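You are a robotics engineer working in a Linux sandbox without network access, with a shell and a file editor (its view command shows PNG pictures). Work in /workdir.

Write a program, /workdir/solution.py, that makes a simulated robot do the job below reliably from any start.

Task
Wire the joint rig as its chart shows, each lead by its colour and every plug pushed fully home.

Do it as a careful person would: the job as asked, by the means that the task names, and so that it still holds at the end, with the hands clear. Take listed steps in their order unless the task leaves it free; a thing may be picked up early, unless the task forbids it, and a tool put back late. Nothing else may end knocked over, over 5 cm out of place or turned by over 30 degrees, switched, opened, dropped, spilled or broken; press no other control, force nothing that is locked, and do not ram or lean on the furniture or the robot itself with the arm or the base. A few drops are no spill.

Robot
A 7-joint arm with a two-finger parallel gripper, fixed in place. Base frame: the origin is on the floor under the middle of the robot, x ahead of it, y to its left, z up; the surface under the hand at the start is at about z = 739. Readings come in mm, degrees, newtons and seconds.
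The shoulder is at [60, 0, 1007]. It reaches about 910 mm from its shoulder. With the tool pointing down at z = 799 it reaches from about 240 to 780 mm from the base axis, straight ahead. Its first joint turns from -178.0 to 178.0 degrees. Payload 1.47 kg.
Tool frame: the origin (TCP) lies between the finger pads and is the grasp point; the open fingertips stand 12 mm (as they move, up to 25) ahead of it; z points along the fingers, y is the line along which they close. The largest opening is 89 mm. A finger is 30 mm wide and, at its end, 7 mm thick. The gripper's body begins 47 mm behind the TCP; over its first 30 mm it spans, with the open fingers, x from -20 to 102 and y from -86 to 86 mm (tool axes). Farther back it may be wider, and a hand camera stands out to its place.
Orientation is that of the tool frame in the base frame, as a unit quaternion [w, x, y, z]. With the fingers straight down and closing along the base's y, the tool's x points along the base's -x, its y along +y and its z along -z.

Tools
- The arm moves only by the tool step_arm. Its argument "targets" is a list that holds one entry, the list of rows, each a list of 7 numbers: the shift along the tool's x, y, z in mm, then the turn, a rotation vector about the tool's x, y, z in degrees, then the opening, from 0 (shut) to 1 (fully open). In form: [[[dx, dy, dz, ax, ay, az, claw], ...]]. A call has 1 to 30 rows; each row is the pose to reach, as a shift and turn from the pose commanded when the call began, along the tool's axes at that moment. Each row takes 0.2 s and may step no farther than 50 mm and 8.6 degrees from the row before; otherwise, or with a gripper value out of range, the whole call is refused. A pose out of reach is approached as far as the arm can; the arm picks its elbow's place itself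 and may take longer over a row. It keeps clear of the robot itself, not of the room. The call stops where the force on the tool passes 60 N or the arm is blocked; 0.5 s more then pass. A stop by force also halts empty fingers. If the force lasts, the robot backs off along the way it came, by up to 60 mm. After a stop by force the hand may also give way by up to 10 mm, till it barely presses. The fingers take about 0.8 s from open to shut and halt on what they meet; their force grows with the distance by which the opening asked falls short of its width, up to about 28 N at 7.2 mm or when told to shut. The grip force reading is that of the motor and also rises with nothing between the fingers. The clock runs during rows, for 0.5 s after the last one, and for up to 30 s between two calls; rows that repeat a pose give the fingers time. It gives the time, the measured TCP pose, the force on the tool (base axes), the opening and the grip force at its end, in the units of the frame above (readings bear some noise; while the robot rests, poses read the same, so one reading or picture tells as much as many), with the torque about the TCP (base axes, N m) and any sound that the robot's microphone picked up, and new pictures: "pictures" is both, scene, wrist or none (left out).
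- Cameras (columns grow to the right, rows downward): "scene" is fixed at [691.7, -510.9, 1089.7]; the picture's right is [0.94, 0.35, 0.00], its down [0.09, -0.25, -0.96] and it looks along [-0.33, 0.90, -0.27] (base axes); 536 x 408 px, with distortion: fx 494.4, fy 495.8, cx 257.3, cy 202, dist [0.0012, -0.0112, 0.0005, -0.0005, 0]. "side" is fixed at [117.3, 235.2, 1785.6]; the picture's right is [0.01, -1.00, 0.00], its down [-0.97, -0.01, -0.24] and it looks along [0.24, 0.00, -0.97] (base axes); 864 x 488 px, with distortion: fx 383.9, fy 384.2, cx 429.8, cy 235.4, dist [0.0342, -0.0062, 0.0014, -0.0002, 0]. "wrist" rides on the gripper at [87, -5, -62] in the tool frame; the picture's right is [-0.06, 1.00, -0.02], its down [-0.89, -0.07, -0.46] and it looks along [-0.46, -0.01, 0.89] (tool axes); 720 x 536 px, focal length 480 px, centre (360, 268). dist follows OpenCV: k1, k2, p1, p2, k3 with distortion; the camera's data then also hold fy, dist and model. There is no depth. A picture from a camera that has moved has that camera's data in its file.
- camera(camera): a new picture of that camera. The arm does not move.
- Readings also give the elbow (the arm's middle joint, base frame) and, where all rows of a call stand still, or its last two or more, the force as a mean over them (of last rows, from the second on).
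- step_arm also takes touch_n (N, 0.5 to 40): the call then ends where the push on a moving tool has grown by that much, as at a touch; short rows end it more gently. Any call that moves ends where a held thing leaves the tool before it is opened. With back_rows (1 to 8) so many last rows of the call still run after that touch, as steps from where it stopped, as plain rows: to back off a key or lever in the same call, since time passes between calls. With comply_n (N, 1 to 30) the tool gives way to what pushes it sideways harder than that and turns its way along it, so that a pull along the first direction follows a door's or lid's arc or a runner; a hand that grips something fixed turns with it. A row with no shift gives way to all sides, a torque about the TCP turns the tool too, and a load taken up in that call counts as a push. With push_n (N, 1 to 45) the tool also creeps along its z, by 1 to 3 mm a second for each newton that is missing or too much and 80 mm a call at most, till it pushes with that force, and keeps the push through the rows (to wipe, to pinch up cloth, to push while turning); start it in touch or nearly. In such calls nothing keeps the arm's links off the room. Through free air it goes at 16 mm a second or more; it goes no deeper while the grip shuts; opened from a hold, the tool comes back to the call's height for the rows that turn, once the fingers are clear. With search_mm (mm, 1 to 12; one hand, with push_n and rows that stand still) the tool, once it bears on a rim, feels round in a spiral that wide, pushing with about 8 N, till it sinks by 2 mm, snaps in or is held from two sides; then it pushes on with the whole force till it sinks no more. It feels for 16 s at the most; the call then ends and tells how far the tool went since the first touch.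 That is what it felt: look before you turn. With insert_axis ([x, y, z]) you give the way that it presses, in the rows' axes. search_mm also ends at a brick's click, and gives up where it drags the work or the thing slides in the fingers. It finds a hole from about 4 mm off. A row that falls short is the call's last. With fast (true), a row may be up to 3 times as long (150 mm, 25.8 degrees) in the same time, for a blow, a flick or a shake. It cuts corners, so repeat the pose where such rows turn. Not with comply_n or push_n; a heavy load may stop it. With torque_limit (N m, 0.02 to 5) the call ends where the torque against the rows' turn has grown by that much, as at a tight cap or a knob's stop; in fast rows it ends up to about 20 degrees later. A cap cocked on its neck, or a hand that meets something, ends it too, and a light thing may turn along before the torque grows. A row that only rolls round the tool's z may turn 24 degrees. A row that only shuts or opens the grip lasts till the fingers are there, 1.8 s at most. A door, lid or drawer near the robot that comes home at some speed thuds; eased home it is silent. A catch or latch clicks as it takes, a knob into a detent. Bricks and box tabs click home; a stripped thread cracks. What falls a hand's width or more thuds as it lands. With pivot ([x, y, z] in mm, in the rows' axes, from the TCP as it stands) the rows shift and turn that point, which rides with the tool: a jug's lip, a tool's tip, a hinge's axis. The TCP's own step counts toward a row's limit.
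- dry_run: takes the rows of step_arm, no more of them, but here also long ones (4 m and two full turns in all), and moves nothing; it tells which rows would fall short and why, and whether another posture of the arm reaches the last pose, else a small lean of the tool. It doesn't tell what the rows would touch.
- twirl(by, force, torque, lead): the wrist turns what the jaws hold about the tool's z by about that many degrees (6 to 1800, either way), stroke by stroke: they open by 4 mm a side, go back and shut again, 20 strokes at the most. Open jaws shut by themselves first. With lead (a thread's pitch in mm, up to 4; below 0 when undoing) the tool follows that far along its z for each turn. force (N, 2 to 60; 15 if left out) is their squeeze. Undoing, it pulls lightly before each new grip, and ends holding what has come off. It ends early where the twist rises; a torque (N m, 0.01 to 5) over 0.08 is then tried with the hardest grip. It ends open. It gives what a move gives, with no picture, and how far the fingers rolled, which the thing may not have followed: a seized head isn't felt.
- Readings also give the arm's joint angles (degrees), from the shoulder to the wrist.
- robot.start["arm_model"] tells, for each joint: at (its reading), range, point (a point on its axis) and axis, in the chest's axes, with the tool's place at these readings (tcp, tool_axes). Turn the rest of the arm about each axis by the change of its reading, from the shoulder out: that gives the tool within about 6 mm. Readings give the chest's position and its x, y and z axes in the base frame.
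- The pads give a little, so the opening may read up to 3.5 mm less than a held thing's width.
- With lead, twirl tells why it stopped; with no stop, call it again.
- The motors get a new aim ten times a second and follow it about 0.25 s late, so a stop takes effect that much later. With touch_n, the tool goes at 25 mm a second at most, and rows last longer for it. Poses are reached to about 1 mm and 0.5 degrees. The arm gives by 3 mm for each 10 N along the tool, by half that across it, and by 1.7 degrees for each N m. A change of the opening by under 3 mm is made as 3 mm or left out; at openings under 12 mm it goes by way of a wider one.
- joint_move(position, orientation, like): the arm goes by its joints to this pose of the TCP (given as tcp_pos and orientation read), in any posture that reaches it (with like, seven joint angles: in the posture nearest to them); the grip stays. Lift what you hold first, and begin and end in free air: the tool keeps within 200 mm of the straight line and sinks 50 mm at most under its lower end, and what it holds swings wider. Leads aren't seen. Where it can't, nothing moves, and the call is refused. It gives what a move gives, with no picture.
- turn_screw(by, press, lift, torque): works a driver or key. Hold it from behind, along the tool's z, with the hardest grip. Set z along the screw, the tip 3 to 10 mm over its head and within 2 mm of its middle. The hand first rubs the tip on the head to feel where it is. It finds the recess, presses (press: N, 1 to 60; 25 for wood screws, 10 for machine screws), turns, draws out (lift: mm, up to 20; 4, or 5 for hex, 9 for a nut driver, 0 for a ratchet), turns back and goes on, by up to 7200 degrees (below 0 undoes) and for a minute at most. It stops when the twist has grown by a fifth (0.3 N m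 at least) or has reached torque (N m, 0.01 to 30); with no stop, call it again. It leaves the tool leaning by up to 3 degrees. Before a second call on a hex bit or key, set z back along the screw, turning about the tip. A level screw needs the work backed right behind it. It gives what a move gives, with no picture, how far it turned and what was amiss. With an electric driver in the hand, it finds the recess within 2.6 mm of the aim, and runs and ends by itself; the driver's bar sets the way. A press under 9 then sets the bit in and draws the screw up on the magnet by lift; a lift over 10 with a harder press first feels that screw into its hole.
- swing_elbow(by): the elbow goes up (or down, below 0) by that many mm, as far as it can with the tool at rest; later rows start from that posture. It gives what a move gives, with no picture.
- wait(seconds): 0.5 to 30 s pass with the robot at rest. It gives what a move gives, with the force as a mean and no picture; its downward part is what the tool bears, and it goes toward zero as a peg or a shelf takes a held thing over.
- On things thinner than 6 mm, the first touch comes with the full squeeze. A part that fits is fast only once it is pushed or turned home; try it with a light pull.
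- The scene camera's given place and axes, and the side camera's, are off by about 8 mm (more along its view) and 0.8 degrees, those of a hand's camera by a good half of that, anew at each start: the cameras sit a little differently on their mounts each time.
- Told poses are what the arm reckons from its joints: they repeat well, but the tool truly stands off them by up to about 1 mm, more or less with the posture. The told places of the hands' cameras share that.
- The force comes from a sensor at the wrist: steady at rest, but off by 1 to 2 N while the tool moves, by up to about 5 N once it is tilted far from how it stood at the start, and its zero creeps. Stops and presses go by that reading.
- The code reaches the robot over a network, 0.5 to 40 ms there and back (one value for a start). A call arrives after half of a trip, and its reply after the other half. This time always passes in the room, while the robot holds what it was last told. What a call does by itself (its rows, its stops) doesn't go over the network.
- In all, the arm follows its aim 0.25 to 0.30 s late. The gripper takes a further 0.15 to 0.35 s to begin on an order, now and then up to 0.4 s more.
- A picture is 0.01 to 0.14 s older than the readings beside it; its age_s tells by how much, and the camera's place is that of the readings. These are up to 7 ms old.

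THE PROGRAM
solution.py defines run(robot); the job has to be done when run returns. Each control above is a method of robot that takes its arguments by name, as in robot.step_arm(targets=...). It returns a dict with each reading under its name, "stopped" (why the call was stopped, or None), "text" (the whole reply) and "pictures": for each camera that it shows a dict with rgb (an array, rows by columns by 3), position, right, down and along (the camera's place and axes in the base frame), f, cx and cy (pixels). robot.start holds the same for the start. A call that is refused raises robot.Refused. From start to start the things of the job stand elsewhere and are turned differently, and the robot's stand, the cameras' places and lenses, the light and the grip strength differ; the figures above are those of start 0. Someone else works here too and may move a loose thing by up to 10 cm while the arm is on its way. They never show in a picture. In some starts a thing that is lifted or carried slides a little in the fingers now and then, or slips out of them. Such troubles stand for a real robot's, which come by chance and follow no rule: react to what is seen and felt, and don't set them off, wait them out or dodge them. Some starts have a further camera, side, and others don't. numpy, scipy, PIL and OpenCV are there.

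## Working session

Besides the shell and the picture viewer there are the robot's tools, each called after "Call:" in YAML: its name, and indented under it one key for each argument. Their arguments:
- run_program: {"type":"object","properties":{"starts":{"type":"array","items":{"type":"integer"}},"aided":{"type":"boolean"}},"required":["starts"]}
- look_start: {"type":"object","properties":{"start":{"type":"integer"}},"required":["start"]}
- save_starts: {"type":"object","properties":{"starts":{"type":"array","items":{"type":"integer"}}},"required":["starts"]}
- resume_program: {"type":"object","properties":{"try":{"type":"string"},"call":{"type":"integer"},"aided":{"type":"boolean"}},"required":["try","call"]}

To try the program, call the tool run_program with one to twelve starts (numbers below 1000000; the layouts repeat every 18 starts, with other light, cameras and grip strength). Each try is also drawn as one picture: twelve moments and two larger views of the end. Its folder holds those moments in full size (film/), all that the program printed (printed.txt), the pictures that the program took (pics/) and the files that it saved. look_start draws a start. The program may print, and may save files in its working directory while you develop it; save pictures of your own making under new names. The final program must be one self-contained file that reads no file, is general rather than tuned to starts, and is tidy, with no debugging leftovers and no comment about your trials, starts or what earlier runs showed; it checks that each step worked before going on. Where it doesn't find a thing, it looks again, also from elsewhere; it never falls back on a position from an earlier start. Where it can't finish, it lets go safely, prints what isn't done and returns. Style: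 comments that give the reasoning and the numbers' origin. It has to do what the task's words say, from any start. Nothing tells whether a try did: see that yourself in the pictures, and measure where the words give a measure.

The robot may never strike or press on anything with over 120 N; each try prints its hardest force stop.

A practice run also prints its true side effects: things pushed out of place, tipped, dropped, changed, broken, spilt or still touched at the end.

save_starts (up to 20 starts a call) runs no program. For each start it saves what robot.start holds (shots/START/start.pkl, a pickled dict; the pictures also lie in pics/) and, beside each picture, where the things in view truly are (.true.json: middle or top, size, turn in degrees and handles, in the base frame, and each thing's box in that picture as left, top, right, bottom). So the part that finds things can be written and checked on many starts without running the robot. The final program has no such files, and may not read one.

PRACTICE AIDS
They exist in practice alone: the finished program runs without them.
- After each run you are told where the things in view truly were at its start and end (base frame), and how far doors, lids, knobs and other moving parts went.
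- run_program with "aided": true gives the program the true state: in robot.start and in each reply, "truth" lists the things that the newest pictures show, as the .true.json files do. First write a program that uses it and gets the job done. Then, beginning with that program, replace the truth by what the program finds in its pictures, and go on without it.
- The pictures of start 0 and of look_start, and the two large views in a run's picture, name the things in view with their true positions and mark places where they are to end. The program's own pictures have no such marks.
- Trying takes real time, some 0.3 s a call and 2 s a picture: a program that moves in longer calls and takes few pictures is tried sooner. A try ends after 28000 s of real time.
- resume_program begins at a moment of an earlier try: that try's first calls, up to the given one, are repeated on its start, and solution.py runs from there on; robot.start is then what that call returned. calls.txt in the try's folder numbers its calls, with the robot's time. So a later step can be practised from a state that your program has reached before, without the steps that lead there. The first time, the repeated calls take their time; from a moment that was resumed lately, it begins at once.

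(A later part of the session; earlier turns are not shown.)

```bash
cd /workdir && sed -n 1,420p src/z_job.py
```

```text
@dataclass
class Errand:
    """A plug's next journey: into its socket, or out of another lead's way."""
    plug: Plug
    socket: int
    aim: float              # the x at which it ends
    parks: bool
    cost: float
    buried: float = 0.0     # how much of the lead has to be drawn out from under another first
    grasp: Grasp = None


class Job:
    def __init__(self, robot):
        self.arm, self.rig = Arm(robot), Rig()
        self.wiring = {}            # socket index -> colour
        self.seated = set()         # sockets whose plug is home
        self.tries = Counter()      # per colour, since one of its plugs last went in
        self.overview = []          # the sights of the last survey
        self.failed = []            # the grasps that did not work out
        self.patience = SNAG

    # Moving and looking

    def rise(self, height=CRUISE):
        """Go straight up. If a cable hangs on the fingers, give way to its pull till it drops off."""
        arm, rest = self.arm, self.arm.force
        for _ in range(8):
            if arm.p[2] > height - 5 or arm.creep(np.r_[arm.p[:2], height]) or not arm.reading["stopped"]:
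                return
            note('say', 'hooked %s %s' % (arm.p.round(), (arm.force - rest).round(1)))  # dev
            eased = arm.p + 30 * unit(arm.force - rest - 0.1 * Z)
            arm.creep(np.clip(eased, [-np.inf, -np.inf, SOCKET_HEIGHT + TIP], [np.inf, -60, np.inf]))
        raise Trouble("a cable is caught on the hand")

    def go(self, p, R, side=None):
        """Go to a pose at cruising height; one that is out of reach is drawn toward mid reach."""
        arm = self.arm
        self.rise()
        out = (p - arm.shoulder) * [1, 1, 0]
        inward = unit(out) * np.sign(520 - np.linalg.norm(out))
        for shift, side in itertools.product(range(0, 250, 25), [side] if side else arm.sides((p, R))):
            q = arm.posture(p + shift * inward, R, side)
            if q is not None and arm.fly(p + shift * inward, R, q):
                return
        raise Trouble("a pose is out of reach")

    def look(self):
        view = View(self.arm.picture())
        self.rig.place(view)
        return view

    def look_at(self, target, height, tilt, heading=None):
        """Aim the camera at a point: with no heading, as squarely as the wrist allows on its side."""
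        arm = self.arm

        def pose():
            R = hand_axes(heading, tilt)
            eye, gaze = R @ arm.eye, R @ arm.gaze
            return target + gaze * (height + eye[2] - target[2]) / gaze[2] - eye, R

        if heading is None:
            heading = 90
            while abs(arm.wrist_angle(*pose(), arm.side)) > 165:
                heading += 3 * arm.side
        self.go(*pose())
        arm.opening = FULL_OPENING
        return self.look()

    def sight(self, view, hide_seated=True):
        arm = self.arm
        solids = [arm.p + block(*part) @ arm.R.T for part in hand_parts(arm.width)[:6]]
        solids += [block((x - 50, x + 50), (-1, 110), (0, KNOB_HEIGHT))
                   for x in self.rig.marks if abs(x - view.p[0]) < 600]
        if hide_seated:
            solids += [plug.carry(block(*np.c_[-BODY - 1, BODY + 1])) for plug in self.seated_plugs()]
        return Sight(view, solids)

    def seated_plugs(self):
        return [Plug(self.wiring[k], self.rig.sockets[k] - BODY[0] * Y, 90) for k in self.seated]

    # The rig and its chart

    def sight_rings(self, *aim):
        try:
            self.rig.add(self.look_at(*aim))
        except Trouble:     # the other standpoints make up for one that can't be reached
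            return
        self.arm.set_frame(self.rig.origin, self.rig.axes)

    def find_rig(self):
        arm, rig = self.arm, self.rig
        first = arm.bearing(arm.p)
        for reach, swing in itertools.product((620, 720, 520), (0, -25, 25, -50, 50, -80, 80)):
            target = np.r_[(arm.shoulder + reach * ahead(first + swing))[:2], ROUGH_BENCH]
            self.sight_rings(target, ROUGH_BENCH + CRUISE + 20, 12, first + swing + 12 * arm.side)
            if rig.marks:
                break
        else:
            raise Trouble("the rig was not found")
        # Share of the row's length, turn of the hand and its tilt: only views from well apart
        # tell an error of the camera's mount from one of the rig's place.
        stations = [(0.12, -15, 25), (0.12, -55, 0), (0.4, -15, 0), (0.4, -35, 22),
                    (0.65, 35, 22), (0.65, 15, 0), (0.88, 50, 0), (0.88, 15, 25)]
        for more in (0, 8, 14):
            for way, outermost in ((1, max), (-1, min))[::-arm.side]:
                count = 0
                while count < len(rig.marks) < SOCKETS:
                    count = len(rig.marks)
                    beyond = np.array([outermost(rig.marks) + 60 * way, 0, SOCKET_HEIGHT])
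                    self.sight_rings(beyond, CRUISE, 18 + more)
            for share, swing, tilt in stations[::-arm.side]:
                target = rig.sockets[0] + share * (rig.sockets[-1] - rig.sockets[0])
                self.sight_rings(target, CRUISE, tilt + more, arm.bearing(target) + swing)
            if len(rig.marks) == SOCKETS:
                note('rig', (rig.mount, rig.origin, rig.axes, rig.marks), self)  # dev
                return
        raise Trouble(f"{len(rig.marks)} sockets were found, not {SOCKETS}")

    def find_wiring(self):
        """The chart is wider than one picture, so the camera pans over it from one standpoint."""
        arm, middle = self.arm, self.rig.sockets[[0, -1], 0].mean()
        for eye in ([0, -230, 420], [-50, -190, 470], [50, -190, 380], [0, -140, 440]):
            views = {}
            for side in (arm.side, -arm.side):
                R = hand_axes(95 + 20 * side, 35)
                self.go(eye + middle * X - R @ arm.eye, R)
                views[side] = self.look()
                note('chart')  # dev
            self.wiring = read_chart(views[1], views[-1], middle) or {}
            if self.wiring:
                return
        raise Trouble("the chart could not be read")

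    # Choosing the next plug

    def survey(self, wide):
        """The loose plugs, each with the sight that shows it best. A wide survey adds other views."""
        left, right = self.rig.sockets[[0, -1], 0]
        stations = [(x, -105, 340) for x in np.linspace(left + 20, right, 4)]
        if wide:
            stations += [(x, y, 260) for x in np.linspace(left - 90, right + 120, 6) for y in (-30, -190)]
        stations.sort(reverse=bool(self.arm.p[0] > (left + right) / 2))
        self.overview = [self.sight(self.look_at(np.array([x, y, 0]), height, 0)) for x, y, height in stations]
        wanted = Counter(colour for k, colour in self.wiring.items() if k not in self.seated)
        seen = {plug: sight for sight in self.overview for plug in sight.plugs
                if left - 300 < plug.centre[0] < right + 300}
        loose = {}
        while seen:
            best = max(seen, key=lambda plug: plug.score)
            same = {plug: seen.pop(plug) for plug in list(seen)
                    if plug.colour == best.colour and np.linalg.norm(plug.centre - best.centre) < 12}
            if wanted[best.colour]:
                wanted[best.colour] -= 1
                plug = max(same, key=lambda plug: plug.score + len(same[plug].cable(plug)) / 200)
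                loose[plug] = same[plug]
        note('survey', list(loose), self)  # dev
        return loose

    def homes(self, colour):
        return sorted(k for k in self.wiring if self.wiring[k] == colour)

    def assign(self, loose):
        """Each loose plug's socket. A lead whose ends pass each other gets a twist, so left goes left."""
        sockets = {}
        for plug in loose:
            free = [k for k in self.homes(plug.colour) if k not in self.seated]
            sockets[plug] = min(free, key=lambda k: abs(self.rig.sockets[k, 0] - plug.centre[0]))
            for mate in loose:
                if mate.colour == plug.colour and mate is not plug:
                    rightward = np.cross(ahead(plug.heading) + ahead(mate.heading) + Y, Z)
                    sockets[plug] = free[int((plug.centre - mate.centre) @ rightward > 0)]
        return sockets

    def errands(self, loose):
        """What could be done next, each with a cost for how it would hinder the leads that are left.

        A wired lead is a closed loop, and no plug under it can be carried out over it. So no lead
        should be laid across a loose one; where two have to change places, one is parked first.
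        """
        xs, sockets = self.rig.sockets[:, 0], self.assign(loose)
        ends = {plug.colour: np.array([end.centre[0] for end in [*loose, *self.seated_plugs()]
                                       if end.colour == plug.colour]) for plug in loose}

        def bars(k, plug):
            """Would a cable from socket k bar the plug's way? A lead spreads 90 mm beyond its ends."""
            way = np.sign(sockets[plug] - k)
            return (self.wiring[k] != plug.colour and way * (plug.centre[0] - xs[k]) < 30
                    and max(way * (ends[plug.colour] - xs[k])) > -90)

        # Leads whose sockets alternate have to cross in any case.
        clashes = {(plug.colour, other.colour) for plug, other in itertools.product(loose, loose)
                   if bars(sockets[plug], other)
                   and np.ptp(np.searchsorted(self.homes(plug.colour), self.homes(other.colour))) == 0}
        for plug, k in sockets.items():
            twin, = set(self.homes(plug.colour)) - {k}
            mate = [x for x in ends[plug.colour] if x != plug.centre[0]]
            blocked = any(plug.colour == upper for upper, _ in clashes)
            aims = {xs[k]: 15 * blocked + (5 if twin in self.seated else 2) * sum(bars(k, other) for other in loose)}
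            for way, edge in ((1, max(self.wiring)), (-1, min(self.wiring))):
                # The ends of a parked lead lie 110 and 190 mm beyond the last socket in use.
                slot = xs[edge] + 150 * way + 40 * np.sign(k - twin)
                outermost = max(ends, key=lambda colour: max(way * ends[colour]))
                if (blocked and plug.colour == outermost and any(outermost == lower for _, lower in clashes)
                        and twin not in self.seated and way * (slot - plug.centre[0]) > 25):
                    aims[slot] = 4 + abs(slot - plug.centre[0]) / 100
            for aim, cost in aims.items():
                # The end that moves away from the other goes first.
                cost += np.clip(np.sign(k - twin) * (mate[0] - aim) / 20 + 1.5, 0, 6) if mate else 3
                yield Errand(plug, k, aim, aim != xs[k], cost + 1.5 * self.tries[plug.colour])

    def buried(self, plug, sight, aim):
        """How far from its tip a lead last passes under one that it would be carried over."""
        low, high = sorted((plug.centre[0], aim))
        swept = block(np.arange(low - 10, high + 10, 2), np.arange(plug.centre[1] - 40, 0, 3), CABLE / 2)
        crossed = {colour for colour, other in itertools.product(sight.solid, self.overview)
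                   if other.view.sample(other.solid[colour], swept[:30000, None]).sum() > 10}
        return max((stretch.along for stretch in sight.cable(plug) if stretch.under in crossed),
                   default=(PIN + 2 * BODY[0]) * (plug.covered > 0.08))

    def plan(self, errand, sight, others):
        """The best grasp that the arm can reach; one that needs no regrasp counts as 3 better."""
        arm, plug, socket = self.arm, errand.plug, self.rig.sockets[errand.socket]
        known, best = {}, None

        def reaches(p, R, side):
            key = side, *np.round(p / 10), *np.round(R.ravel(), 2)
            if key not in known:
                known[key] = arm.posture(p, R, side) is not None
            return known[key]

        # What has failed costs more, so that the next try is a different one.
        grasps = [replace(grasp, cost=grasp.cost + 3 * sum(
            np.linalg.norm(grasp.spot - failed.spot) < 12 and grasp.on_body == failed.on_body
            for failed in self.failed)) for grasp in clear_grasps(plug, sight, others, self.seated_plugs(), errand.buried)]
        for grasp in sorted(grasps, key=lambda grasp: grasp.cost):
            if best and best.cost <= grasp.cost:
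                break
            home, level = grasp.seated(plug, socket)
            fits = not errand.parks and grasp.on_body and grasp.facing > 0 and clearance((home, level), 27, []) > 0
            for side in arm.sides(grasp.pose, (np.r_[errand.aim, home[1:]], level)):
                # The arm gives under the push, so its aim has to reach 15 mm farther.
                direct = fits and reaches(home + 15 * Y, level, side)
                cost = grasp.cost + 3 * (not direct and not errand.parks)
                if (best is None or cost < best.cost) and reaches(*grasp.pose, side):
                    best = replace(grasp, cost=cost, side=side, direct=direct)
        return best

    def choose(self, loose):
        """The cheapest errand, with its grasp."""
        best = None
        for errand in sorted(self.errands(loose), key=lambda errand: errand.cost):
            if best is None or errand.cost < best.cost:
                errand.buried = self.buried(errand.plug, loose[errand.plug], errand.aim)
                errand.grasp = self.plan(errand, loose[errand.plug], [plug for plug in loose if plug is not errand.plug])
                if errand.grasp:
                    errand.cost += errand.grasp.cost + errand.buried / 30
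                    best = errand if best is None or errand.cost < best.cost else best
        return best

    # Handling a plug

    def locate(self, plug, aside, above):
        """Find the plug again in the sight from above; the one from aside gives its height."""
        def off_ray(other, sight, point):
            return np.linalg.norm(np.cross(unit(other.centre - sight.view.p), point - sight.view.p))

        alike = [other for other in above.plugs if other.colour == plug.colour]
        near = min(alike, key=lambda other: off_ray(other, above, plug.centre), default=None)
        if near is None or off_ray(near, above, plug.centre) > 45:
            raise Trouble(f"the {plug.colour} plug is no longer where it was")
        rest = [other for other in above.plugs if other is not near]
        ray = near.centre - above.view.p
        places = [near.centre + ray * rise / ray[2] for rise in range(60)]
        pairs = [(off_ray(other, aside, at) + 0.05 * at[2], at, other) for other in aside.plugs for at in places
                 if other.colour == plug.colour and abs(wrap(other.heading - near.heading)) < 35]
        if pairs:
            _, at, other = min(pairs, key=lambda pair: pair[0])
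            fine = fit_plug(replace(near, centre=at, covered=min(near.covered, other.covered)),
                            [aside, above], (6, 6, 6, 15, 10))
            # Two views give the height to about 1.5 mm and the pitch to 3 degrees.
            if fine.score > 0.5 and (fine.centre[2] > BODY[2] + 2 or abs(fine.pitch) > 6):
                return fine, rest
            near = replace(near, covered=fine.covered)
        return near, rest

    def close_in(self, errand):
        """Hover over the grasp and look again, as the lead may have been moved meanwhile."""
        arm = self.arm
        for _ in range(3):
            grasp, (p, R) = errand.grasp, errand.grasp.pose
            if grasp.on_body:
                # Step aside the way that eases the wrist.
                step = 100 * R[:, 1] * np.sign(R[:, 1] @ ahead(arm.bearing(p) - 90 * grasp.side))
                self.go(np.r_[(p + step)[:2], CRUISE], R, grasp.side)
                arm.opening = 45
                aside = self.sight(self.look())
            self.go(np.r_[p[:2], CRUISE], R, grasp.side)
            arm.opening = 45
            self.move(p + HOVER * Z, R)
            above = self.sight(self.look())
            if not grasp.on_body:
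                return self.centre_on_cable(errand, above)
            errand.plug, others = self.locate(errand.plug, aside, above)
            errand.grasp = grasp = self.plan(errand, above, others)
            note('hover', errand, self)  # dev
            if grasp is None:
                raise Trouble("there is no room for the fingers")
            if (grasp.side == arm.side and np.linalg.norm((grasp.pose[0] - p)[:2]) < 25
                    and np.linalg.norm(turn_between(R, grasp.pose[1])) < 20):
                return
        raise Trouble("no grasp held up to a closer look")

    @staticmethod
    def centre_on_cable(errand, sight):
        grasp = errand.grasp
        across = np.arange(-10, 10.1, 0.5)[:, None] * ahead(grasp.heading + 90)
        found = sight.view.sample(sight.masks[errand.plug.colour], (grasp.spot + across + CABLE / 2 * Z)[None])[0]
        if found.sum() < 4:
            raise Trouble("the cable is no longer where it was")
        grasp.spot = grasp.spot + found @ across / found.sum()

    def move(self, p, R, **options):
        """Go straight to a pose in free air; if the arm's own choice of elbow falls short, set it."""
        arm = self.arm
        if arm.line(p, R, **options):
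            return
        if arm.reading["stopped"]:
            raise Trouble("the lead slipped out" if arm.width < 1.5 else "something held the hand back")
        note('short', (p, R), self)  # dev
        q = arm.posture(p, R, arm.side)
        if q is None or not arm.fly(p, R, q):
            raise Trouble("a pose is out of reach")

    def lower(self, p, R):
        """Go down to a pose, or till the fingers just touch something."""
        if not self.arm.creep(p, R, force=3, speed=20):
            self.arm.line(self.arm.p + 0.8 * Z, R)

    def take(self, grasp):
        arm, (p, R) = self.arm, grasp.pose
        arm.opening = grasp.opening
        self.move(p + (HOVER - 15) * Z, R)
        self.lower(p, R)
        # Fingers that stand on a cable still get the upper half of a body.
        if arm.p[2] - p[2] > (CABLE + 2.5 if grasp.on_body else 3):
            raise Trouble("something is under the fingers")
        arm.jaws(0)
        if grasp.on_body and arm.width > 2 * BODY[1] + 0.8 and arm.p[2] - p[2] < CABLE - 1:
            arm.jaws(grasp.opening)     # a cable came between: shut above it
            arm.line(p + (CABLE + 0.5) * Z)
            arm.jaws(0)
        note('took', grasp, self)  # dev
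        if not (abs(arm.width - 2 * BODY[1]) < 0.8 if grasp.on_body else 1.5 < arm.width < 12):
            raise Trouble(f"the fingers shut to {arm.width:.1f} mm")

    def carry(self, p, R, stand):
        """Take what is held to a pose; `stand` is the TCP's height when that rests on the bench.

        If the lead snags, go back the same way, which undoes whatever it was wound round.
        """
        arm = self.arm
        low, high = sorted((arm.p[0], p[0]))
        crossing = any(low - 30 < self.rig.sockets[k, 0] < high + 30 for k in self.seated)
        height = max(arm.p[2], stand + (SOCKET_HEIGHT + BODY[2] + 7 if crossing else SOCKET_HEIGHT - BODY[2]))
        # The more the hand is turned from square, the farther it sticks out toward the modules.
        askew = max(abs(wrap(heading_of(-axes[:, 0]) - 90)) for axes in (arm.R, R))
        lane = -55 - 0.7 * min(askew, 100)
        way = [(arm.p, arm.R), (np.r_[arm.p[:2], height], arm.R), (np.r_[arm.p[0], min(arm.p[1], lane), height], arm.R),
               (np.r_[p[0], min(p[1], lane), height], R), (p, R)]
        for done, (at, axes) in enumerate(way):
            try:
                if np.linalg.norm(at - arm.p) > 0.5 or np.linalg.norm(turn_between(arm.R, axes)) > 0.5:
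                    self.move(at, axes, speed=25, touch_n=self.patience)
            except Trouble:
                all(arm.width > 1.5 and arm.creep(*pose, force=2 * SNAG) for pose in way[done - 1::-1])
                raise

    def draw_out(self, errand):
        """Draw the held lead back and up till its buried end has come out, or the lead is taut."""
        grasp = errand.grasp
        out = self.arm.p + (errand.buried + 20) * unit(Z - grasp.facing * ahead(grasp.heading))
        out[1] = np.clip(out[1], -BENCH_DEPTH, -90)
        self.arm.creep(out)
        note('say', '  drawn out %s' % (self.arm.p - out).round())  # dev

    def set_down(self, errand, stand):
        """Lay the held plug on a clear patch near its aim, pointing at the rig if the wrist allows."""
        arm, grasp = self.arm, errand.grasp
        reach = grasp.along - PIN - BODY[0]     # from the fingers to the body's middle
        corner = np.array([errand.aim - 300, -BENCH_DEPTH, 0])
        grid = corner + np.stack(np.meshgrid(np.arange(0, 600, 4), np.arange(0, BENCH_DEPTH - 20, 4), 0,
                                             indexing="ij"), -1)[:, :, 0]
        taken = sum(sight.view.sample(sight.clutter(errand.plug, sight.solid), grid) for sight in self.overview) > 0.3
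        room = np.minimum(4 * ndimage.distance_transform_edt(np.pad(~taken, 1))[1:-1, 1:-1], 26)
        spots, options = grid[::3, ::3].reshape(-1, 3), []
        for heading in range(-90, 270, 15):
            plugs = spots + reach * ahead(heading)
            clear = np.min([ndimage.map_coordinates(room, (spots + step * ahead(heading) - corner).T[:2] / 4, order=0)
                            for step in (-15, 15, reach, reach + 25)], axis=0)
            costs = np.linalg.norm(plugs - [errand.aim, -120, 0], axis=1) / 10 + abs(wrap(heading - 90)) / 12 - clear
            costs[(spots[:, 1] > -100) | (plugs[:, 1] > -70)] += 99
            options += [(costs[index], heading, *spots[index]) for index in np.argsort(costs)[:60:20]]
        for _, heading, *spot in sorted(options):
            p, R = replace(grasp, spot=np.array(spot), heading=heading + 90 * (1 - grasp.facing)).pose
            p[2] = stand
            swing = arm.wrist_angle(p, R, arm.side) - arm.wrist_angle(arm.p, arm.R, arm.side)
            if abs(swing) < 150 and arm.posture(p + 40 * Z, R, arm.side) is not None:
                # Come down backward, so that a dangling plug is laid out straight.
                self.carry(p + (15 + reach / 2) * Z + reach / 3 * ahead(heading), R, stand)
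                note('say', '  set down %s h%d' % ((p - self.rig.sockets[0] * X).round(), heading))  # dev
                return self.lower(p, R)
        raise Trouble("there is nowhere to lay the plug")

    def snapped(self):
        return "snap" in str(self.arm.reading.get("heard"))

    def press(self, force):
        """Push straight in with up to that force, then ease off; tells whether the plug snapped home."""
        arm = self.arm
```

```bash
cd /workdir && sed -n 412,520p src/z_job.py; cat dev.py; cat src/f_grasp.py
```

```text
                return self.lower(p, R)
        raise Trouble("there is nowhere to lay the plug")

    def snapped(self):
        return "snap" in str(self.arm.reading.get("heard"))

    def press(self, force):
        """Push straight in with up to that force, then ease off; tells whether the plug snapped home."""
        arm = self.arm
        # At 5 mm/s the late stop adds 10 N at most, and one call then covers 28 mm.
        arm.creep(arm.p + 28 * Y, force=force, speed=5)
        home = self.snapped()
        note('press', force, self)  # dev
        arm.line(np.r_[arm.p[0], arm.measured()[0][1] - (not home), arm.p[2]], speed=25)
        return home

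    def press_by_boot(self, k, R):
        """Push on the back of a plug that stands in its socket; unlike a grip, that can't slip."""
        spot = self.rig.sockets[k] - (2 * BODY[0] + PIN + FINGER_HALF - 3) * Y - (BODY[2] + 2) * Z
        self.arm.jaws(26)
        self.lower(spot + FINGER_HALF * abs(R[2, 0]) * Z - TIP * R[:, 2], R)
        self.arm.jaws(10)       # between the widths of boot and body
        return self.press(40)

    def push(self, k, home, level):
        """Push the held plug home, feeling for the hole if it meets the rim; tells whether it went in."""
        arm, before = self.arm, home - (PIN + 4) * Y
        for search in (4, 9):
            if self.press(20):
                return True
            # The shortest pin is 10 mm long, and a pin in its hole can't be moved aside.
            pushed = arm.p
            entered = pushed[1] > home[1] - 9.5 and not arm.creep(pushed + 5 * Z, speed=5)
            arm.line(pushed, speed=25)
            if not entered:
                arm.send(np.zeros((4, 6)), push_n=20, search_mm=search, insert_axis=(Y @ arm.R).tolist())
                arm.p, arm.R = arm.measured()
                note('press', -search, self)  # dev
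                entered = arm.p[1] > pushed[1] + 3.5
            if self.snapped() or entered and (self.press(30) or self.press_by_boot(k, level)):
                return True
            if entered:
                raise Trouble("the plug went in, but did not snap home")
            arm.line(np.r_[arm.p[0], before[1], arm.p[2]], speed=25)
            arm.p, arm.R = arm.measured()       # a search leaves the arm's aim off by some mm
            arm.line(before, level, speed=25)
        return False

    def deliver(self, errand):
        """Take the held plug into its socket, or if that is not its errand or fails, lay it down."""
        arm, plug, grasp = self.arm, errand.plug, errand.grasp
        stand = arm.p[2] - (plug.centre[2] - BODY[2]) * grasp.on_body
        if grasp.direct:
            home, level = grasp.seated(plug, self.rig.sockets[errand.socket], arm.measured()[0])
            self.home = home  # dev
            self.carry(home - (PIN + 4) * Y, level, stand)
            if self.push(errand.socket, home, level):
                self.seated.add(errand.socket)
                self.tries[plug.colour] = 0
                return
            print(f"The {plug.colour} plug did not go in; it is laid down and taken anew.")
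        elif errand.buried and not grasp.on_body:
            self.draw_out(errand)
        self.set_down(errand, stand)

    def let_go(self, height=CRUISE):
        self.arm.jaws(max(self.arm.opening, 18, min(self.arm.width + 10, 30)))
        self.rise(height)

    def inspect(self, sockets):
        """Look at these sockets from nearly above, and keep as seated those whose plug is home."""
        for k in sorted(sockets, reverse=self.arm.side > 0):
            socket = self.rig.sockets[k]
            gap = self.sight(self.look_at(socket + 25 * Y, CRUISE, 0), hide_seated=False).gap(self.wiring[k], socket)
            note('gap', (k, gap), self)  # dev

    def run(self):
        self.find_rig()
        self.find_wiring()
        for _ in range(30):
            if len(self.seated) == len(self.wiring):
                self.inspect(self.wiring)
                break
            errand = self.choose(self.survey(False)) or self.choose(self.survey(True))
            if errand is None:
                break
            note('choice', errand, self)  # dev
            self.tries[errand.plug.colour] += not errand.parks
            if self.tries[errand.plug.colour] > 5: break  # dev
            try:
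                self.close_in(errand)
                self.take(errand.grasp)
                self.deliver(errand)
                self.let_go()
            except Trouble as trouble:
                print(f"Trouble with the {errand.plug.colour} lead: {trouble}.")
                self.failed += filter(None, [errand.grasp])
                self.let_go(300)


def run(robot):
    job = Job(robot)
    job.run()
    note('end', None, job)  # dev


# ---- development harness ----
import pickle as _pickle, time as _time, traceback as _tb
class _Spy:
    def __init__(s, robot):
        s._r = robot; s.start = robot.start; s.Refused = robot.Refused; s.log = [('start', {}, s._slim(robot.start))]; s.n = 0; s.t = 0; s.truth = robot.start.get('truth')
    def _slim(s, r):
        r = dict(r)
        r['pictures'] = {c: {k: (cv2.imencode('.png', v)[1].tobytes() if k == 'rgb' else v) for k, v in p.items()} for c, p in r.get('pictures', {}).items() if c == 'wrist'}
        return r
    def __getattr__(s, name):
        def call(**kw):
            s.n += 1
            try:
                r = getattr(s._r, name)(**kw)
            except s._r.Refused as e:
                s.log.append((name, kw, {'refused': str(e)})); print('REFUSED', s.n, name, e); raise
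            s.log.append((name, kw, s._slim(r)))
            s.t = r.get('time', s.t)
            if r.get('truth'): s.truth = r['truth']
            if r.get('heard') and 'snap' not in str(r['heard']): print('   heard', r['heard'], 'call', s.n)
            return r
        return call
_out = open('trace.txt', 'w')
def _say(*a):
    print('%4d %5.0fs' % (SPY.n, SPY.t), *a, file=_out, flush=True)
_print = print
def print(*a, **k):
    _print(*a, **k)
    if 'file' not in k: _say('##', *a)
def _f(v): return '(' + ' '.join('%.1f' % x for x in v) + ')'
def _pl(p, job): return '%s %s h%.0f p%.0f s%.2f c%.2f' % (p.colour, _f(p.centre - [min(job.rig.marks), 0, 0]), p.heading, p.pitch, p.score, p.covered)
def _gr(g): return 'None' if g is None else '%s h%.0f t%.0f o%.0f f%d side%d cost%.1f %s' % ('body%d' % g.along if g.on_body else 'CABLE%d' % g.along, g.heading, g.tilt, g.opening, g.facing, g.side, g.cost, 'direct' if g.direct else 'RELOCATE')
def _plain(d):
    if isinstance(d, Errand): return [_plain(d.plug), d.socket, _plain(d.grasp), d.aim, d.parks, d.buried]
    if isinstance(d, (Plug, Grasp)): return dict(vars(d))
    if isinstance(d, (list, tuple)): return [_plain(x) for x in d]
    return d
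def note(tag, data=None, job=None):
    SPY.log.append(('note', tag, _plain(data)))
    if tag == 'rig': _say('rig shoulder', _f(job.arm.shoulder - job.rig.sockets[0]), 'yaw %.0f scatter %.2f' % (heading_of(job.rig.axes[:, 1]), job.rig.scatter))
    if tag == 'survey': _say('survey', len(data), 'of', len(job.wiring) - len(job.seated), 'log', len(SPY.log))
    if tag == 'choice': _say('choice', _pl(data.plug, job), '->', data.socket, 'PARK' * bool(data.parks), 'BURIED%d' % data.buried if data.buried else '', 'total%.1f' % data.cost, _gr(data.grasp))
    if tag == 'hover': _say('  hover', _pl(data.plug, job), _gr(data.grasp))
    if tag == 'took': _say('  took w%.1f dz%.1f' % (job.arm.width, job.arm.p[2] - data.pose[0][2]))
    if tag == 'short': _say('  SHORT', _f(job.arm.p - data[0]), _f(turn_between(job.arm.R, data[1])), job.arm.joints)
    if tag == 'press': _say('  press', data, _f(job.arm.measured()[0] - job.home), 'F', _f(job.arm.force), job.arm.reading.get('heard'), 'w%.1f' % job.arm.width, 'stopped' if job.arm.reading['stopped'] else '')
    if tag == 'gap': _say('gap', *data)
    if tag == 'say': _say(data)
    if tag == 'end': print('END seated', sorted(job.seated))
_run = run
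def run(robot):
    global SPY
    SPY = _Spy(robot); t0 = _time.time(); c0 = _time.process_time()
    try:
        _run(SPY)
    except Exception:
        print('CRASH', _tb.format_exc())
    finally:
        _pickle.dump(SPY.log, open('log.pkl', 'wb'))
        print('real %.0f s, cpu %.0f s, calls %d' % (_time.time() - t0, _time.process_time() - c0, SPY.n))
@dataclass
class Grasp:
    spot: np.ndarray        # midway between the fingertips, at the height of their lowest corner
    heading: float          # of the hand
    tilt: float
    opening: float
    along: float            # the way from the plug's tip
    facing: int             # 1 with the camera behind the plug, -1 with it in front
    cost: float
    side: int = 0
    direct: bool = False    # the plug can go into its socket in this grasp

    @property
    def on_body(self):
        """Otherwise it is on the cable, which serves only to move the plug elsewhere."""
        return self.along < PIN + 2 * BODY[0] + BOOT

    @property
    def pose(self):
        R = hand_axes(self.heading, self.tilt)
        return self.spot + FINGER_HALF * abs(R[2, 0]) * Z - TIP * R[:, 2], R

    def seated(self, plug, socket, p=None):
        """The hand's pose with the plug home, if it was gripped with the TCP at p."""
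        planned, R = self.pose
        # The closing fingers centre the plug and square it up; only its pitch stays as it was.
        held = (plug.centre - (planned if p is None else p)) @ R * [1, 0, 1]
        level = hand_axes(90, self.tilt - plug.pitch)
        return socket - BODY[0] * Y - level @ held, level


@cache
def hand_points(opening):
    """The hand as points in the tool frame, close enough that no part of a plug fits between them."""
    return np.concatenate([block(*(np.linspace(low, high, 2 + int((high - low) / (6 if zs[1] > 0 else 14)))
                                   for low, high in (xs, ys, zs))) for xs, ys, zs in hand_parts(opening)])


def clearance(pose, opening, plugs):
    """How much room the hand has to the modules and to these plugs as it comes down to a pose."""
    points = pose[0] + hand_points(opening) @ pose[1].T
    gaps = [front - points[points[:, 2] < top + 3, 1].max(initial=-999)
            for front, top in ((-2, MODULE_HEIGHT), (28, KNOB_HEIGHT))]
    for plug in plugs:
        local = (points[points[:, 2] < plug.centre[2] + 30] - plug.centre) @ plug.axes
        for part in PLUG_PARTS:
            low = local[local[:, 2] < part[2, 1] + 1, :2]
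            gaps.append(np.maximum(part[:2, 0] - low, low - part[:2, 1]).max(1).min(initial=999))
    return min(gaps)


def grasp_options(plug, cable, buried):
    """Ways to take hold of a plug, each with a cost for how far it departs from the usual one.

    Usually the fingertips go 8 mm behind the body's middle, which keeps them 9 mm off the module
    with the plug home, and the hand leans back by 8 degrees, away from the knobs. More lean gives
    more reach. A hand that is askew needs a wider opening, and turns the plug as it shuts.
    A lead whose end is `buried` that far has to be taken beyond there and drawn out.
    """
    tilts = {8: 0, 16: 0.3, 25: 0.7}
    facings = {1: 0, -1: 1}
    for back, opening, tilt, askew, facing in itertools.product((8, 5, 12, 17), (27, 21.5), tilts,
                                                                (0, 15, -15), facings):
        lean = np.clip(tilt + facing * plug.pitch, -5, 27)      # beyond that the camera nears the bench
        spot = plug.carry(-back * X) - (BODY[2] - 1) * Z
        cost = (abs(back - 8) / 8 + 0.4 * (opening < 25) + abs(askew) / 15 + 14 * (buried > 0)
                + tilts[tilt] + facings[facing])
        yield Grasp(np.maximum(spot, [-np.inf, -np.inf, 1]), plug.heading + askew + 90 * (1 - facing), lean,
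                    opening + abs(askew) / 2, PIN + BODY[0] + back, facing, cost)
    free = [stretch for stretch in cable if buried + 25 < stretch.along < 0.75 * LEAD]
    for (k, stretch), tilt, askew, facing in itertools.product(enumerate(free[1:22:2]), tilts,
                                                               (0, 25, -25, 45, -45), facings):
        cost = 1 + 0.25 * k + abs(askew) / 40 + tilts[tilt] + facings[facing]
        yield Grasp(np.r_[stretch.at[:2], 0.5], stretch.heading + askew + 90 * (1 - facing), tilt - 8,
                    18 + 0.6 * abs(askew), stretch.along, facing, cost)


def clear_grasps(plug, sight, loose, seated, buried):
    """The grasps that the hand has room for. Tight ones and cables under the fingers cost more."""
    others = [other for other in loose + seated if np.linalg.norm(other.centre - plug.centre) < 230 + buried]
    cable = sight.cable(plug)
    lying, hanging = sight.clutter(plug, sight.solid), sight.clutter(plug, {other.colour for other in seated})
    for grasp in grasp_options(plug, cable, buried):
        room = clearance(grasp.pose, grasp.opening, others)
        if room < 0.7:
            continue
        across = grasp.opening / 2 + 8
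        swept = grasp.spot * [1, 1, 0] + block(np.arange(-FINGER_HALF, FINGER_HALF + 1, 2),
                                               np.arange(-across, across + 1, 2), 0) @ turn(Z, grasp.heading).T
        for stretch in cable:
            if abs(stretch.along - grasp.along) < 45:
                swept = swept[np.linalg.norm((swept - stretch.at)[:, :2], axis=1) > CABLE]
        # A seated plug's cable comes down to the bench between 50 and 200 mm from the modules.
        heights = np.interp(swept[:, 1:2], (-200, -50), (CABLE / 2, SOCKET_HEIGHT))
        area = 4 * sum(sight.view.sample(mask, (swept + height * Z)[None]).sum()
                       for mask, height in ((lying, CABLE / 2), (hanging, heights), (hanging, heights / 2)))
        # On the body the fingers can stay above a cable; on the cable they would pinch both.
        cables = area / (2 * FINGER_HALF * CABLE) * (1 if grasp.on_body else 3)
        yield replace(grasp, cost=grasp.cost + max(0, 3.5 - room) / 3 + cables)
```

```bash
cd /workdir && cat src/c_view.py src/d_chart.py src/e_plugs.py
```

```text
class View:
    """A wrist picture together with where the camera stood, in the work frame."""

    def __init__(self, picture):
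        self.rgb, self.f = picture["rgb"], picture["f"]
        self.centre = np.array([picture["cx"], picture["cy"]])
        self.grey = cv2.cvtColor(self.rgb, cv2.COLOR_RGB2GRAY).astype(np.float32)
        axes = np.column_stack([picture["right"], picture["down"], picture["along"]])
        self.told = np.array(picture["position"], float), Rotation.from_matrix(axes).as_matrix()
        self.p, self.R = self.told

    def place(self, mount, origin, axes):
        """Apply the camera's mounting error (shift in mm, turn in degrees) and a work frame."""
        p, R = self.told
        self.p, self.R = (p + R @ mount[:3] - origin) @ axes, axes.T @ R @ turn(mount[3:], 1)

    def pixels(self, points):
        local = (points - self.p) @ self.R
        return self.centre + self.f * local[..., :2] / np.maximum(local[..., 2:], 1)

    def rays(self, pixels):
        flat = (np.asarray(pixels) - self.centre) / self.f
        return unit(np.concatenate([flat, np.ones_like(flat[..., :1])], -1) @ self.R.T)

    def meet(self, pixels, point, normal):
        """Where the pixels' rays meet a plane."""
        rays = self.rays(pixels)
        return self.p + rays * (((point - self.p) @ normal) / (rays @ normal))[..., None]

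    def sample(self, image, points, outside=0):
        """The image's values at a two-dimensional array of points in space."""
        pixels = np.clip(self.pixels(points), -9, 9999).astype(np.float32)
        return cv2.remap(image, pixels, None, cv2.INTER_LINEAR, borderValue=outside)


def ring_outlines(view):
    """Light or dark blobs with a hole and an elliptic outline: (ray, distance if a ring, sign)."""
    level = np.log(cv2.GaussianBlur(view.grey, (0, 0), 0.7) + 10)
    level -= cv2.GaussianBlur(level, (0, 0), 6)
    found = []
    for sign, contrast in itertools.product((1, -1), (0.1, 0.04, 0.2)):
        outlines, tree = cv2.findContours((sign * level > contrast).astype(np.uint8),
                                          cv2.RETR_CCOMP, cv2.CHAIN_APPROX_NONE)
        for k, outline in enumerate(outlines):
            if tree[0, k, 2] < 0 or not 40 < len(outline) < 400:
                continue
            # Seen along its own ray, a circle's long axis is its true diameter.
            rays = view.rays(outline[:, 0])
            ray = unit(rays.mean(0))
            across = np.linalg.svd(ray[None])[2][1:]
            flat = (view.f * (rays @ across.T) / (rays @ ray)[:, None]).astype(np.float32)
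            middle, size, angle = cv2.fitEllipse(flat)
            radii = np.linalg.norm((flat - middle) @ turn(Z, angle)[:2, :2] / size, axis=1)
            distance = view.f * 2 * (RING + 1.5) / max(size)
            known = any(ray @ r > 0.9999 and abs(distance / d - 1) < 0.15 and sign == s for r, d, s in found)
            if radii.std() * min(size) < 0.55 and not known:
                found.append((ray, distance, sign))
    return found


def measure_ring(view, centre, normal, sign):
    """Centre a ring by its two edges on 48 spokes: (pixel, distance by its size), or None."""
    angles, radii = np.linspace(0, 2 * np.pi, 48, endpoint=False), np.arange(7.2, 15.5, 0.1)
    terms = np.c_[np.ones(48), np.cos(angles), np.sin(angles)]
    plane = np.array([np.cross(normal, Z), Z])
    for _ in range(4):
        spokes = sign * view.sample(view.grey, centre + (terms[:, 1:] @ plane)[:, None] * radii[:, None])
        slope = ndimage.gaussian_filter1d(spokes, 4, axis=1, order=1, mode="nearest")
        inner, outer = radii[slope.argmax(1)], radii[slope.argmin(1)]
        middle, weight = (inner + outer) / 2, np.ones(48)
        for _ in range(5):
            fit = np.linalg.lstsq(terms * weight[:, None], middle * weight, rcond=None)[0]
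            miss = np.abs(middle - terms @ fit)
            weight = 1 / (1 + (miss / 0.4) ** 2)
        centre = view.p + (centre + fit[1:] @ plane - view.p) * RING / np.clip(fit[0], 9, 13)
    if np.mean((miss < 0.45) & (np.abs(outer - inner - 3.2) < 1.6)) > 0.8 and abs(fit[0] - RING) < 0.2:
        return view.pixels(centre), np.linalg.norm(centre - view.p)
    return None


class Rig:
    """The row of sockets and the wrist camera's mounting error, fitted to all rings seen so far.

    Its frame has x along the row, y into the modules' faces and z up from the bench.
    """

    def __init__(self):
        self.mount, self.origin, self.axes = np.zeros(6), np.zeros(3), np.eye(3)
        self.marks = []         # each socket's x
        self.sightings = {}     # view -> index into marks -> (pixel, distance)

    @property
    def sockets(self):
        return np.array([[x, 0, SOCKET_HEIGHT] for x in sorted(self.marks)])

    def place(self, view):
        view.place(self.mount, self.origin, self.axes)

    def first_row(self, view):
        """Take up the frame of the longest level row of at least three rings in the picture."""
        outlines, best = ring_outlines(view), 2
        for (a, far_a, _), (b, far_b, _) in itertools.combinations(outlines, 2):
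            drop = (a[2] * far_a + b[2] * far_b) / 2
            if abs(view.p[2] + drop - ROUGH_BENCH - SOCKET_HEIGHT) > 50:
                continue
            point = view.p + a * drop / a[2]
            normal = np.cross(Z, unit(a / a[2] - b / b[2]))
            normal *= np.sign(normal @ a)
            level = [(view.p + ray * drop / ray[2], sign) for ray, _, sign in outlines]
            rings = [measure_ring(view, at, normal, sign) for at, sign in level if abs((at - point) @ normal) < 4]
            row = [view.p + view.rays(pixel) * distance for pixel, distance in filter(None, rings)]
            if len(row) > best:
                best, self.origin = len(row), np.mean(row, 0) - SOCKET_HEIGHT * Z
                self.axes = np.column_stack([np.cross(normal, Z), normal, Z])
        return best > 2

    def add(self, view):
        """Take in a picture's rings. It takes a few rounds, as a better frame brings out more."""
        if not self.marks and not self.first_row(view):
            return
        for _ in range(3):
            self.place(view)
            found = {}
            for ray, distance, sign in ring_outlines(view):
                at = view.p - ray * view.p[1] / ray[1]
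                if abs(at[2] - SOCKET_HEIGHT) > 25 or abs(np.linalg.norm(at - view.p) / distance - 1) > 0.2:
                    continue
                ring = measure_ring(view, at, Y, sign)
                if ring:
                    # Sockets are over 50 mm apart, so a ring within 25 mm of a mark is that socket.
                    if all(abs(x - at[0]) > 25 for x in self.marks):
                        self.marks.append(at[0])
                    found[np.argmin(np.abs(np.array(self.marks) - at[0]))] = ring
            if len(found) <= len(self.sightings.get(view, ())):
                break
            self.sightings[view] = found
            self.adjust()

    def adjust(self):
        """Bundle adjustment. The mount is held to the stated error of about 5 mm and 0.5 degrees."""
        def unpack(x):
            return x[:6], self.origin + self.axes @ [0, x[6], x[7]], self.axes @ turn(Z, x[8]), list(x[9:])

        def miss(x):
            *frame, marks = unpack(x)
            misses = [x[:3] / 5, x[3:6] / 0.5]
            for view, rings in self.sightings.items():
                view.place(*frame)
                for index, (pixel, distance) in rings.items():
                    at = np.array([marks[index], 0, SOCKET_HEIGHT])
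                    misses.append(np.r_[(view.pixels(at) - pixel) / 0.5,
                                        (np.linalg.norm(at - view.p) / distance - 1) / 0.02])
            return np.concatenate(misses)

        fit = least_squares(miss, np.r_[self.mount, 0, 0, 0, self.marks], loss="soft_l1", f_scale=2, ftol=1e-5)
        self.scatter = np.sqrt(np.mean(miss(fit.x) ** 2))
        self.mount, self.origin, self.axes, self.marks = unpack(fit.x)


def colour_strengths(balanced, shade):
    """How strongly each pixel shows each lead's colour; from 1 on it counts as that colour.

    `balanced` is RGB over that of the grey ground, `shade` brightness over that of the ground
    nearby. The leads' saturation is over 0.4 and the ground's under 0.1; even where its gloss
    mirrors a lamp, black is under 0.62 of the ground.
    """
    hue = cv2.cvtColor(balanced.astype(np.float32), cv2.COLOR_RGB2HSV)[..., 0]
    vivid = np.ptp(balanced, axis=-1) / (balanced.max(-1) + 0.1) / 0.27
    nearest = np.argmin([np.abs(wrap(hue - own)) for own in HUES.values()], axis=0)
    strengths = {colour: vivid * (nearest == k) for k, colour in enumerate(HUES)}
    strengths["black"] = np.log(np.clip(shade, 0.1, 1)) / np.log(0.62) * (vivid < 0.8)
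    return {colour: strength.astype(np.float32) for colour, strength in strengths.items()}


def read_chart(left, right, middle):
    """The chart's wiring as socket index -> colour, or None if it does not read consistently.

    The two views share one standpoint, so they join up on any plane. The plane used is roughly
    that of the board, which leans back behind the rig, at 1 mm a pixel.
    """
    plane = ([middle, 225, 240] + np.arange(-380, 380)[:, None] * X
             + np.arange(150, -150, -1)[:, None, None] * (turn(X, -27) @ Z))
    halves = [view.sample(view.rgb, half) for view, half in zip((left, right), np.split(plane, 2, axis=1))]
    papers = [np.median(paper, (0, 1)) for paper in (halves[0][100:250, -200:], halves[1][100:250, :200])]
    sheet = cv2.GaussianBlur(np.hstack([half / paper for half, paper in zip(halves, papers)]), (0, 0), 1)

    # A socket is a 15 mm dot with bare paper to either side. Lines and letters are under 9 mm wide.
    ink = (1 - sheet.min(-1)).astype(np.float32)
    solid = cv2.erode(ink, cv2.getStructuringElement(cv2.MORPH_ELLIPSE, (11, 11)))
    beside = np.max([np.roll(ink, shift, axis=1) for shift in (-15, -11, 11, 15)], axis=0)
    is_dot = (solid - np.abs(beside) > 0.3) & (np.roll(ink, 11, axis=0) < 0.3)
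    dots = cv2.connectedComponentsWithStats(cv2.dilate(is_dot.astype(np.uint8), np.ones((5, 5))))[3][1:]
    row = max((dots[np.abs(dots[:, 1] - y) < 6] for y in dots[:, 1]), key=len, default=[])
    if len(row) != SOCKETS:
        return None

    # Each lead is a line of its own colour that leaves both its dots downward.
    wiring = {}
    for colour, strength in colour_strengths(sheet, sheet.max(-1)).items():
        ends = [k for k, (x, y) in enumerate(sorted(row.round().astype(int).tolist()))
                if np.median(strength[y + 18:y + 38, x - 1:x + 2]) > 1]
        if len(ends) != 2:
            return None
        wiring.update(dict.fromkeys(ends, colour))
    return wiring


@dataclass(eq=False)
class Plug:
    colour: str
    centre: np.ndarray      # of the body
    heading: float
    pitch: float = 0.0      # nose up
    score: float = 0.0
    covered: float = 0.0    # share of the body that other leads hide

    @property
    def axes(self):
        return turn(Z, self.heading) @ turn(Y, -self.pitch)

    def carry(self, points):
        """Points given in the plug's own frame (x toward the pin), in the rig's frame."""
        return self.centre + points @ self.axes.T


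@dataclass
class Stretch:
    """A short piece of a plug's cable."""
    at: np.ndarray
    heading: float          # toward the plug
    along: float            # the way from the plug's tip
    under: str | None       # the colour of a lead that lies over it


class Sight:
    """A view of the bench, sorted into the leads' colours. `solids` are point sets that hide it."""

    # Probes in a plug's frame: on the body, on the boot, and just clear of its front and flanks.
    INSIDE = block(np.linspace(-14.5, 14.5, 9), np.linspace(-6.5, 6.5, 5), 0)
    TAIL = block(np.linspace(-34, -22, 5), (-1.5, 1.5), 0)
    FRONT = block((18, 20, 23), (-5, -2, 2, 5), 0)
    FLANKS = np.r_[block(np.linspace(-14, 14, 5), (-11.5, -9.5, 9.5, 11.5), 0), block((-25, -20), (-7.5, 7.5), 0)]

    def __init__(self, view, solids):
        self.view = view
        self.seen = np.ones(view.grey.shape, np.float32)
        for solid in solids:
            corners = np.clip(view.pixels(solid), -30000, 30000).astype(np.int32)
            cv2.fillConvexPoly(self.seen, cv2.convexHull(corners), 0)
        pixels = np.argwhere(self.seen)[::37]
        on_bench = pixels[view.meet(pixels[:, ::-1], np.zeros(3), Z)[:, 1] > -BENCH_DEPTH]
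        if len(on_bench) < 100:
            raise Trouble("the bench is not in view")
        white = np.median(view.rgb[tuple(on_bench.T)], axis=0)
        # Closing over 45 mm wipes out even two plugs side by side, but keeps the broad shadows.
        size = int(45 * view.f * -view.R[2, 2] / view.p[2]) | 1
        ground = cv2.morphologyEx(cv2.GaussianBlur(view.grey, (0, 0), 2) * self.seen,
                                  cv2.MORPH_CLOSE, np.ones((size, size)))
        self.strengths = colour_strengths(cv2.GaussianBlur(view.rgb / white, (0, 0), 0.7),
                                          cv2.GaussianBlur(view.grey, (0, 0), 0.7) / (ground + 1))
        self.masks = {colour: (strength > 1) * self.seen for colour, strength in self.strengths.items()}
        # Shadows at the foot of a plug pass for faint black, so only deep black counts as in the way.
        self.solid = {**self.masks, "black": (self.strengths["black"] > 1.7) * self.seen}

    def others(self, colour):
        return sum(mask for other, mask in self.solid.items() if other != colour)

    @cached_property
    def plugs(self):
        """All plugs in view, taken as lying on the bench. Their edges have to bear the shape out."""
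        plugs = []
        for rough in itertools.chain.from_iterable(map(self.plug_shapes, self.masks)):
            fine = fit_plug(rough, [self], (5, 5, 0.01, 15, 0.01))
            plugs.append(replace(fine if fine.score > 0.4 else rough, score=rough.score + 0.4 * fine.score))
        return [plug for plug in plugs if plug.score > 1.3]

    def plug_shapes(self, colour):
        """Patches of one colour that are shaped like a plug with its boot."""
        view, own = self.view, self.masks[colour]
        if not own.any():
            return []
        grid = np.stack(np.meshgrid(np.arange(-450.0, 450) + view.meet(view.centre, np.zeros(3), Z)[0],
                                    np.arange(-BENCH_DEPTH - 50, 35), BODY[2], indexing="ij"), -1)[:, :, 0]

        def footprint(mask):
            """Where the mask holds both at a body's foot and at its top, which undoes the slant."""
            return np.minimum(view.sample(mask, grid - 6 * Z), view.sample(mask, grid + 6 * Z))

        plain, level = footprint(own), view.sample(self.solid[colour], grid)
        likely = footprint(np.maximum(own, 0.7 * cv2.dilate(self.others(colour) + 1 - self.seen, None).clip(0, 1)))
        cells = np.argwhere((cv2.blur(likely, (11, 11)) > 0.7) & (cv2.blur(plain, (21, 21)) > 0.3))
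        cells = cells[((cells >= 40) & (cells < np.array(plain.shape) - 40)).all(1)]
        if not len(cells):
            return []

        def share(image, probes, heading):
            at = cells[:, None] + (probes @ turn(Z, heading).T)[:, :2].round().astype(int)
            return image[at[..., 0], at[..., 1]].mean(1)

        headings = np.arange(-90, 270, 5)
        scores = np.array([share(likely, self.INSIDE, h) + 0.4 * share(level, self.TAIL, h)
                           - 0.3 * share(plain, self.FRONT, h) - 0.4 * share(plain, self.FLANKS, h)
                           for h in headings])
        found = []
        while scores.max() > 1.05:      # a plug that lies free scores up to 1.4
            best, cell = np.unravel_index(scores.argmax(), scores.shape)
            plug = Plug(colour, grid[tuple(cells[cell])], headings[best], score=scores.max())
            plug.covered = view.sample(self.others(colour), plug.carry(self.INSIDE + BODY * Z)[None]).mean()
            found.append(plug)
            offsets = (grid[tuple(cells.T)] - plug.centre) @ plug.axes
            scores[:, (np.abs(offsets) < BODY + 6).all(1)] = 0
        return found

    def edges(self, plug, reach):
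        """Pair points on the body's outline with the sharpest edge within `reach` mm of each.

        Gives the points (plug frame), the edges' pixels, normals scaled so that a miss comes
        out in mm, and weights for the edges' contrast.
        """
        view = self.view
        # The body is a box with edges rounded by 3 mm.
        skin = (block(*np.c_[3 - BODY, BODY - 3])[:, None] + 3 * unit(block(*[(-3, -1, 1, 3)] * 3))).reshape(-1, 3)
        outline = skin[cv2.convexHull(view.pixels(plug.carry(skin)).astype(np.float32), returnPoints=False)[:, 0]]
        outline = np.r_[outline, outline[:1]]
        run = np.r_[0, np.linalg.norm(np.diff(view.pixels(plug.carry(outline)), axis=0), axis=1).cumsum()]
        stations = np.linspace(0, run[-1], 80, endpoint=False)
        points = np.column_stack([np.interp(stations, run, column) for column in outline.T])
        pixels = view.pixels(plug.carry(points))
        normals = unit(np.roll(pixels, -1, axis=0) - np.roll(pixels, 1, axis=0))[:, ::-1] * [1, -1]
        scale = view.f / ((plug.centre - view.p) @ view.R[:, 2])
        steps = np.arange(-reach * scale, reach * scale, 0.25)
        probes = (pixels[:, None] + steps[:, None] * normals[:, None]).astype(np.float32)
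        profile, seen = (cv2.remap(image, probes, None, cv2.INTER_LINEAR)
                         for image in (self.strengths[plug.colour], self.seen))
        fall = -4 * ndimage.gaussian_filter1d(profile, 2, axis=1, order=1, mode="nearest")
        weights = np.clip(fall.max(1) / 0.15 - 0.5, 0, 1) * seen.min(1)
        return points, pixels + steps[fall.argmax(1), None] * normals, normals / scale, weights

    def cable(self, plug):
        """Follow the cable back from the boot in 5 mm stretches, also under other leads."""
        view, own = self.view, self.masks[plug.colour]
        trail = cv2.GaussianBlur(np.maximum(own, 0.5 * self.others(plug.colour)), (0, 0), 1.5)
        at, heading, path = plug.carry(-(BODY[0] + BOOT) * X), plug.heading, []
        for along in np.arange(PIN + 2 * BODY[0] + BOOT + 5, LEAD, 5):
            options = heading + np.arange(-24, 25, 3)
            probes = at - np.array([ahead(h) for h in options])[:, None] * np.arange(3, 15)[:, None]
            fits = view.sample(trail, probes).mean(1) - 0.002 * np.abs(options - heading)
            if fits.max() < 0.25 or sum(bool(stretch.under) for stretch in path[-9:]) == 9:
                break
            heading = options[fits.argmax()]
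            at = at - 5 * ahead(heading)
            at[2] = max(CABLE / 2, at[2] - 1)       # it sags by about 1 in 5
            patch = (at + block(range(-7, 12), range(-9, 10), 0) @ turn(Z, heading).T).reshape(19, 19, 3)
            # A cable that breaks this one's colour and runs right across the patch fills a quarter of it.
            broken = view.sample(own, patch[7:12, 7:12]).max(0).min() < 0.5
            share, cover = max((view.sample(mask, patch).mean(), colour)
                               for colour, mask in self.masks.items() if colour != plug.colour)
            path.append(Stretch(at, heading, along, cover if broken and share > 0.17 else None))
        while path and path[-1].under:      # it never came out again, so that was another lead
            path.pop()
        return path

    def clutter(self, plug, colours):
        """The mask of these leads, without that plug."""
        mask = sum((self.solid[colour] for colour in colours), np.zeros_like(self.seen))
        for part in PLUG_PARTS:
            corners = self.view.pixels(plug.carry(block(*(part + [-1.5, 1.5])))).astype(np.int32)
            cv2.fillConvexPoly(mask, cv2.convexHull(corners), 0)
        return mask

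    def gap(self, colour, socket):
        """How far the plug in a socket stands out from home, or None if there is none.

        From the front and above, the body's lower back edge shows against the bench.
        That is where the colour narrows from the body's 16 mm to the boot's 10 at most.
        """
        gaps = np.arange(-8, PIN + 6, 0.25)
        edge = socket - (2 * BODY[0] - 0.9) * Y - (BODY[2] - 0.9) * Z      # 0.9 mm for its rounding
        probes = edge - gaps[:, None, None] * Y + np.arange(-14, 14, 0.5)[:, None] * X
        wide = gaps[0.5 * self.view.sample(self.solid[colour], probes).sum(1) > 12.5]
        return wide.max() if len(wide) > 8 and -4 < wide.max() < PIN else None


def fit_plug(plug, sights, slack):
    """Fit a plug's outline to the pictures; `slack` is how far x, y, z, heading and pitch may be off.

    The score of the result is the share of its outline that lies on an edge.
    """
    def moved(x):
        return replace(plug, centre=plug.centre + x[:3], heading=plug.heading + x[3], pitch=plug.pitch + x[4])

    def miss(x, pairs):
        # Blur makes a dark thing's edges look up to 0.5 mm tighter; x[5] takes that up.
        return np.concatenate([0.5 * x / slack] + [
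            weights * (((sight.view.pixels(moved(x).carry(points)) - pixels) * normals).sum(1) + x[5])
            for sight, (points, pixels, normals, weights) in zip(sights, pairs)])

    x, slack = np.zeros(6), np.r_[slack, 0.5]
    for reach in (4, 3, 2, 2):
        pairs = [sight.edges(moved(x), reach) for sight in sights]
        x = least_squares(miss, x, args=(pairs,), loss="cauchy", f_scale=reach / 5, x_scale=slack, ftol=1e-4).x
    sharp = np.concatenate([weights > 0 for *_, weights in pairs])
    return replace(moved(x), score=np.mean(sharp & (np.abs(miss(x, pairs)[6:]) < 0.7)))
```

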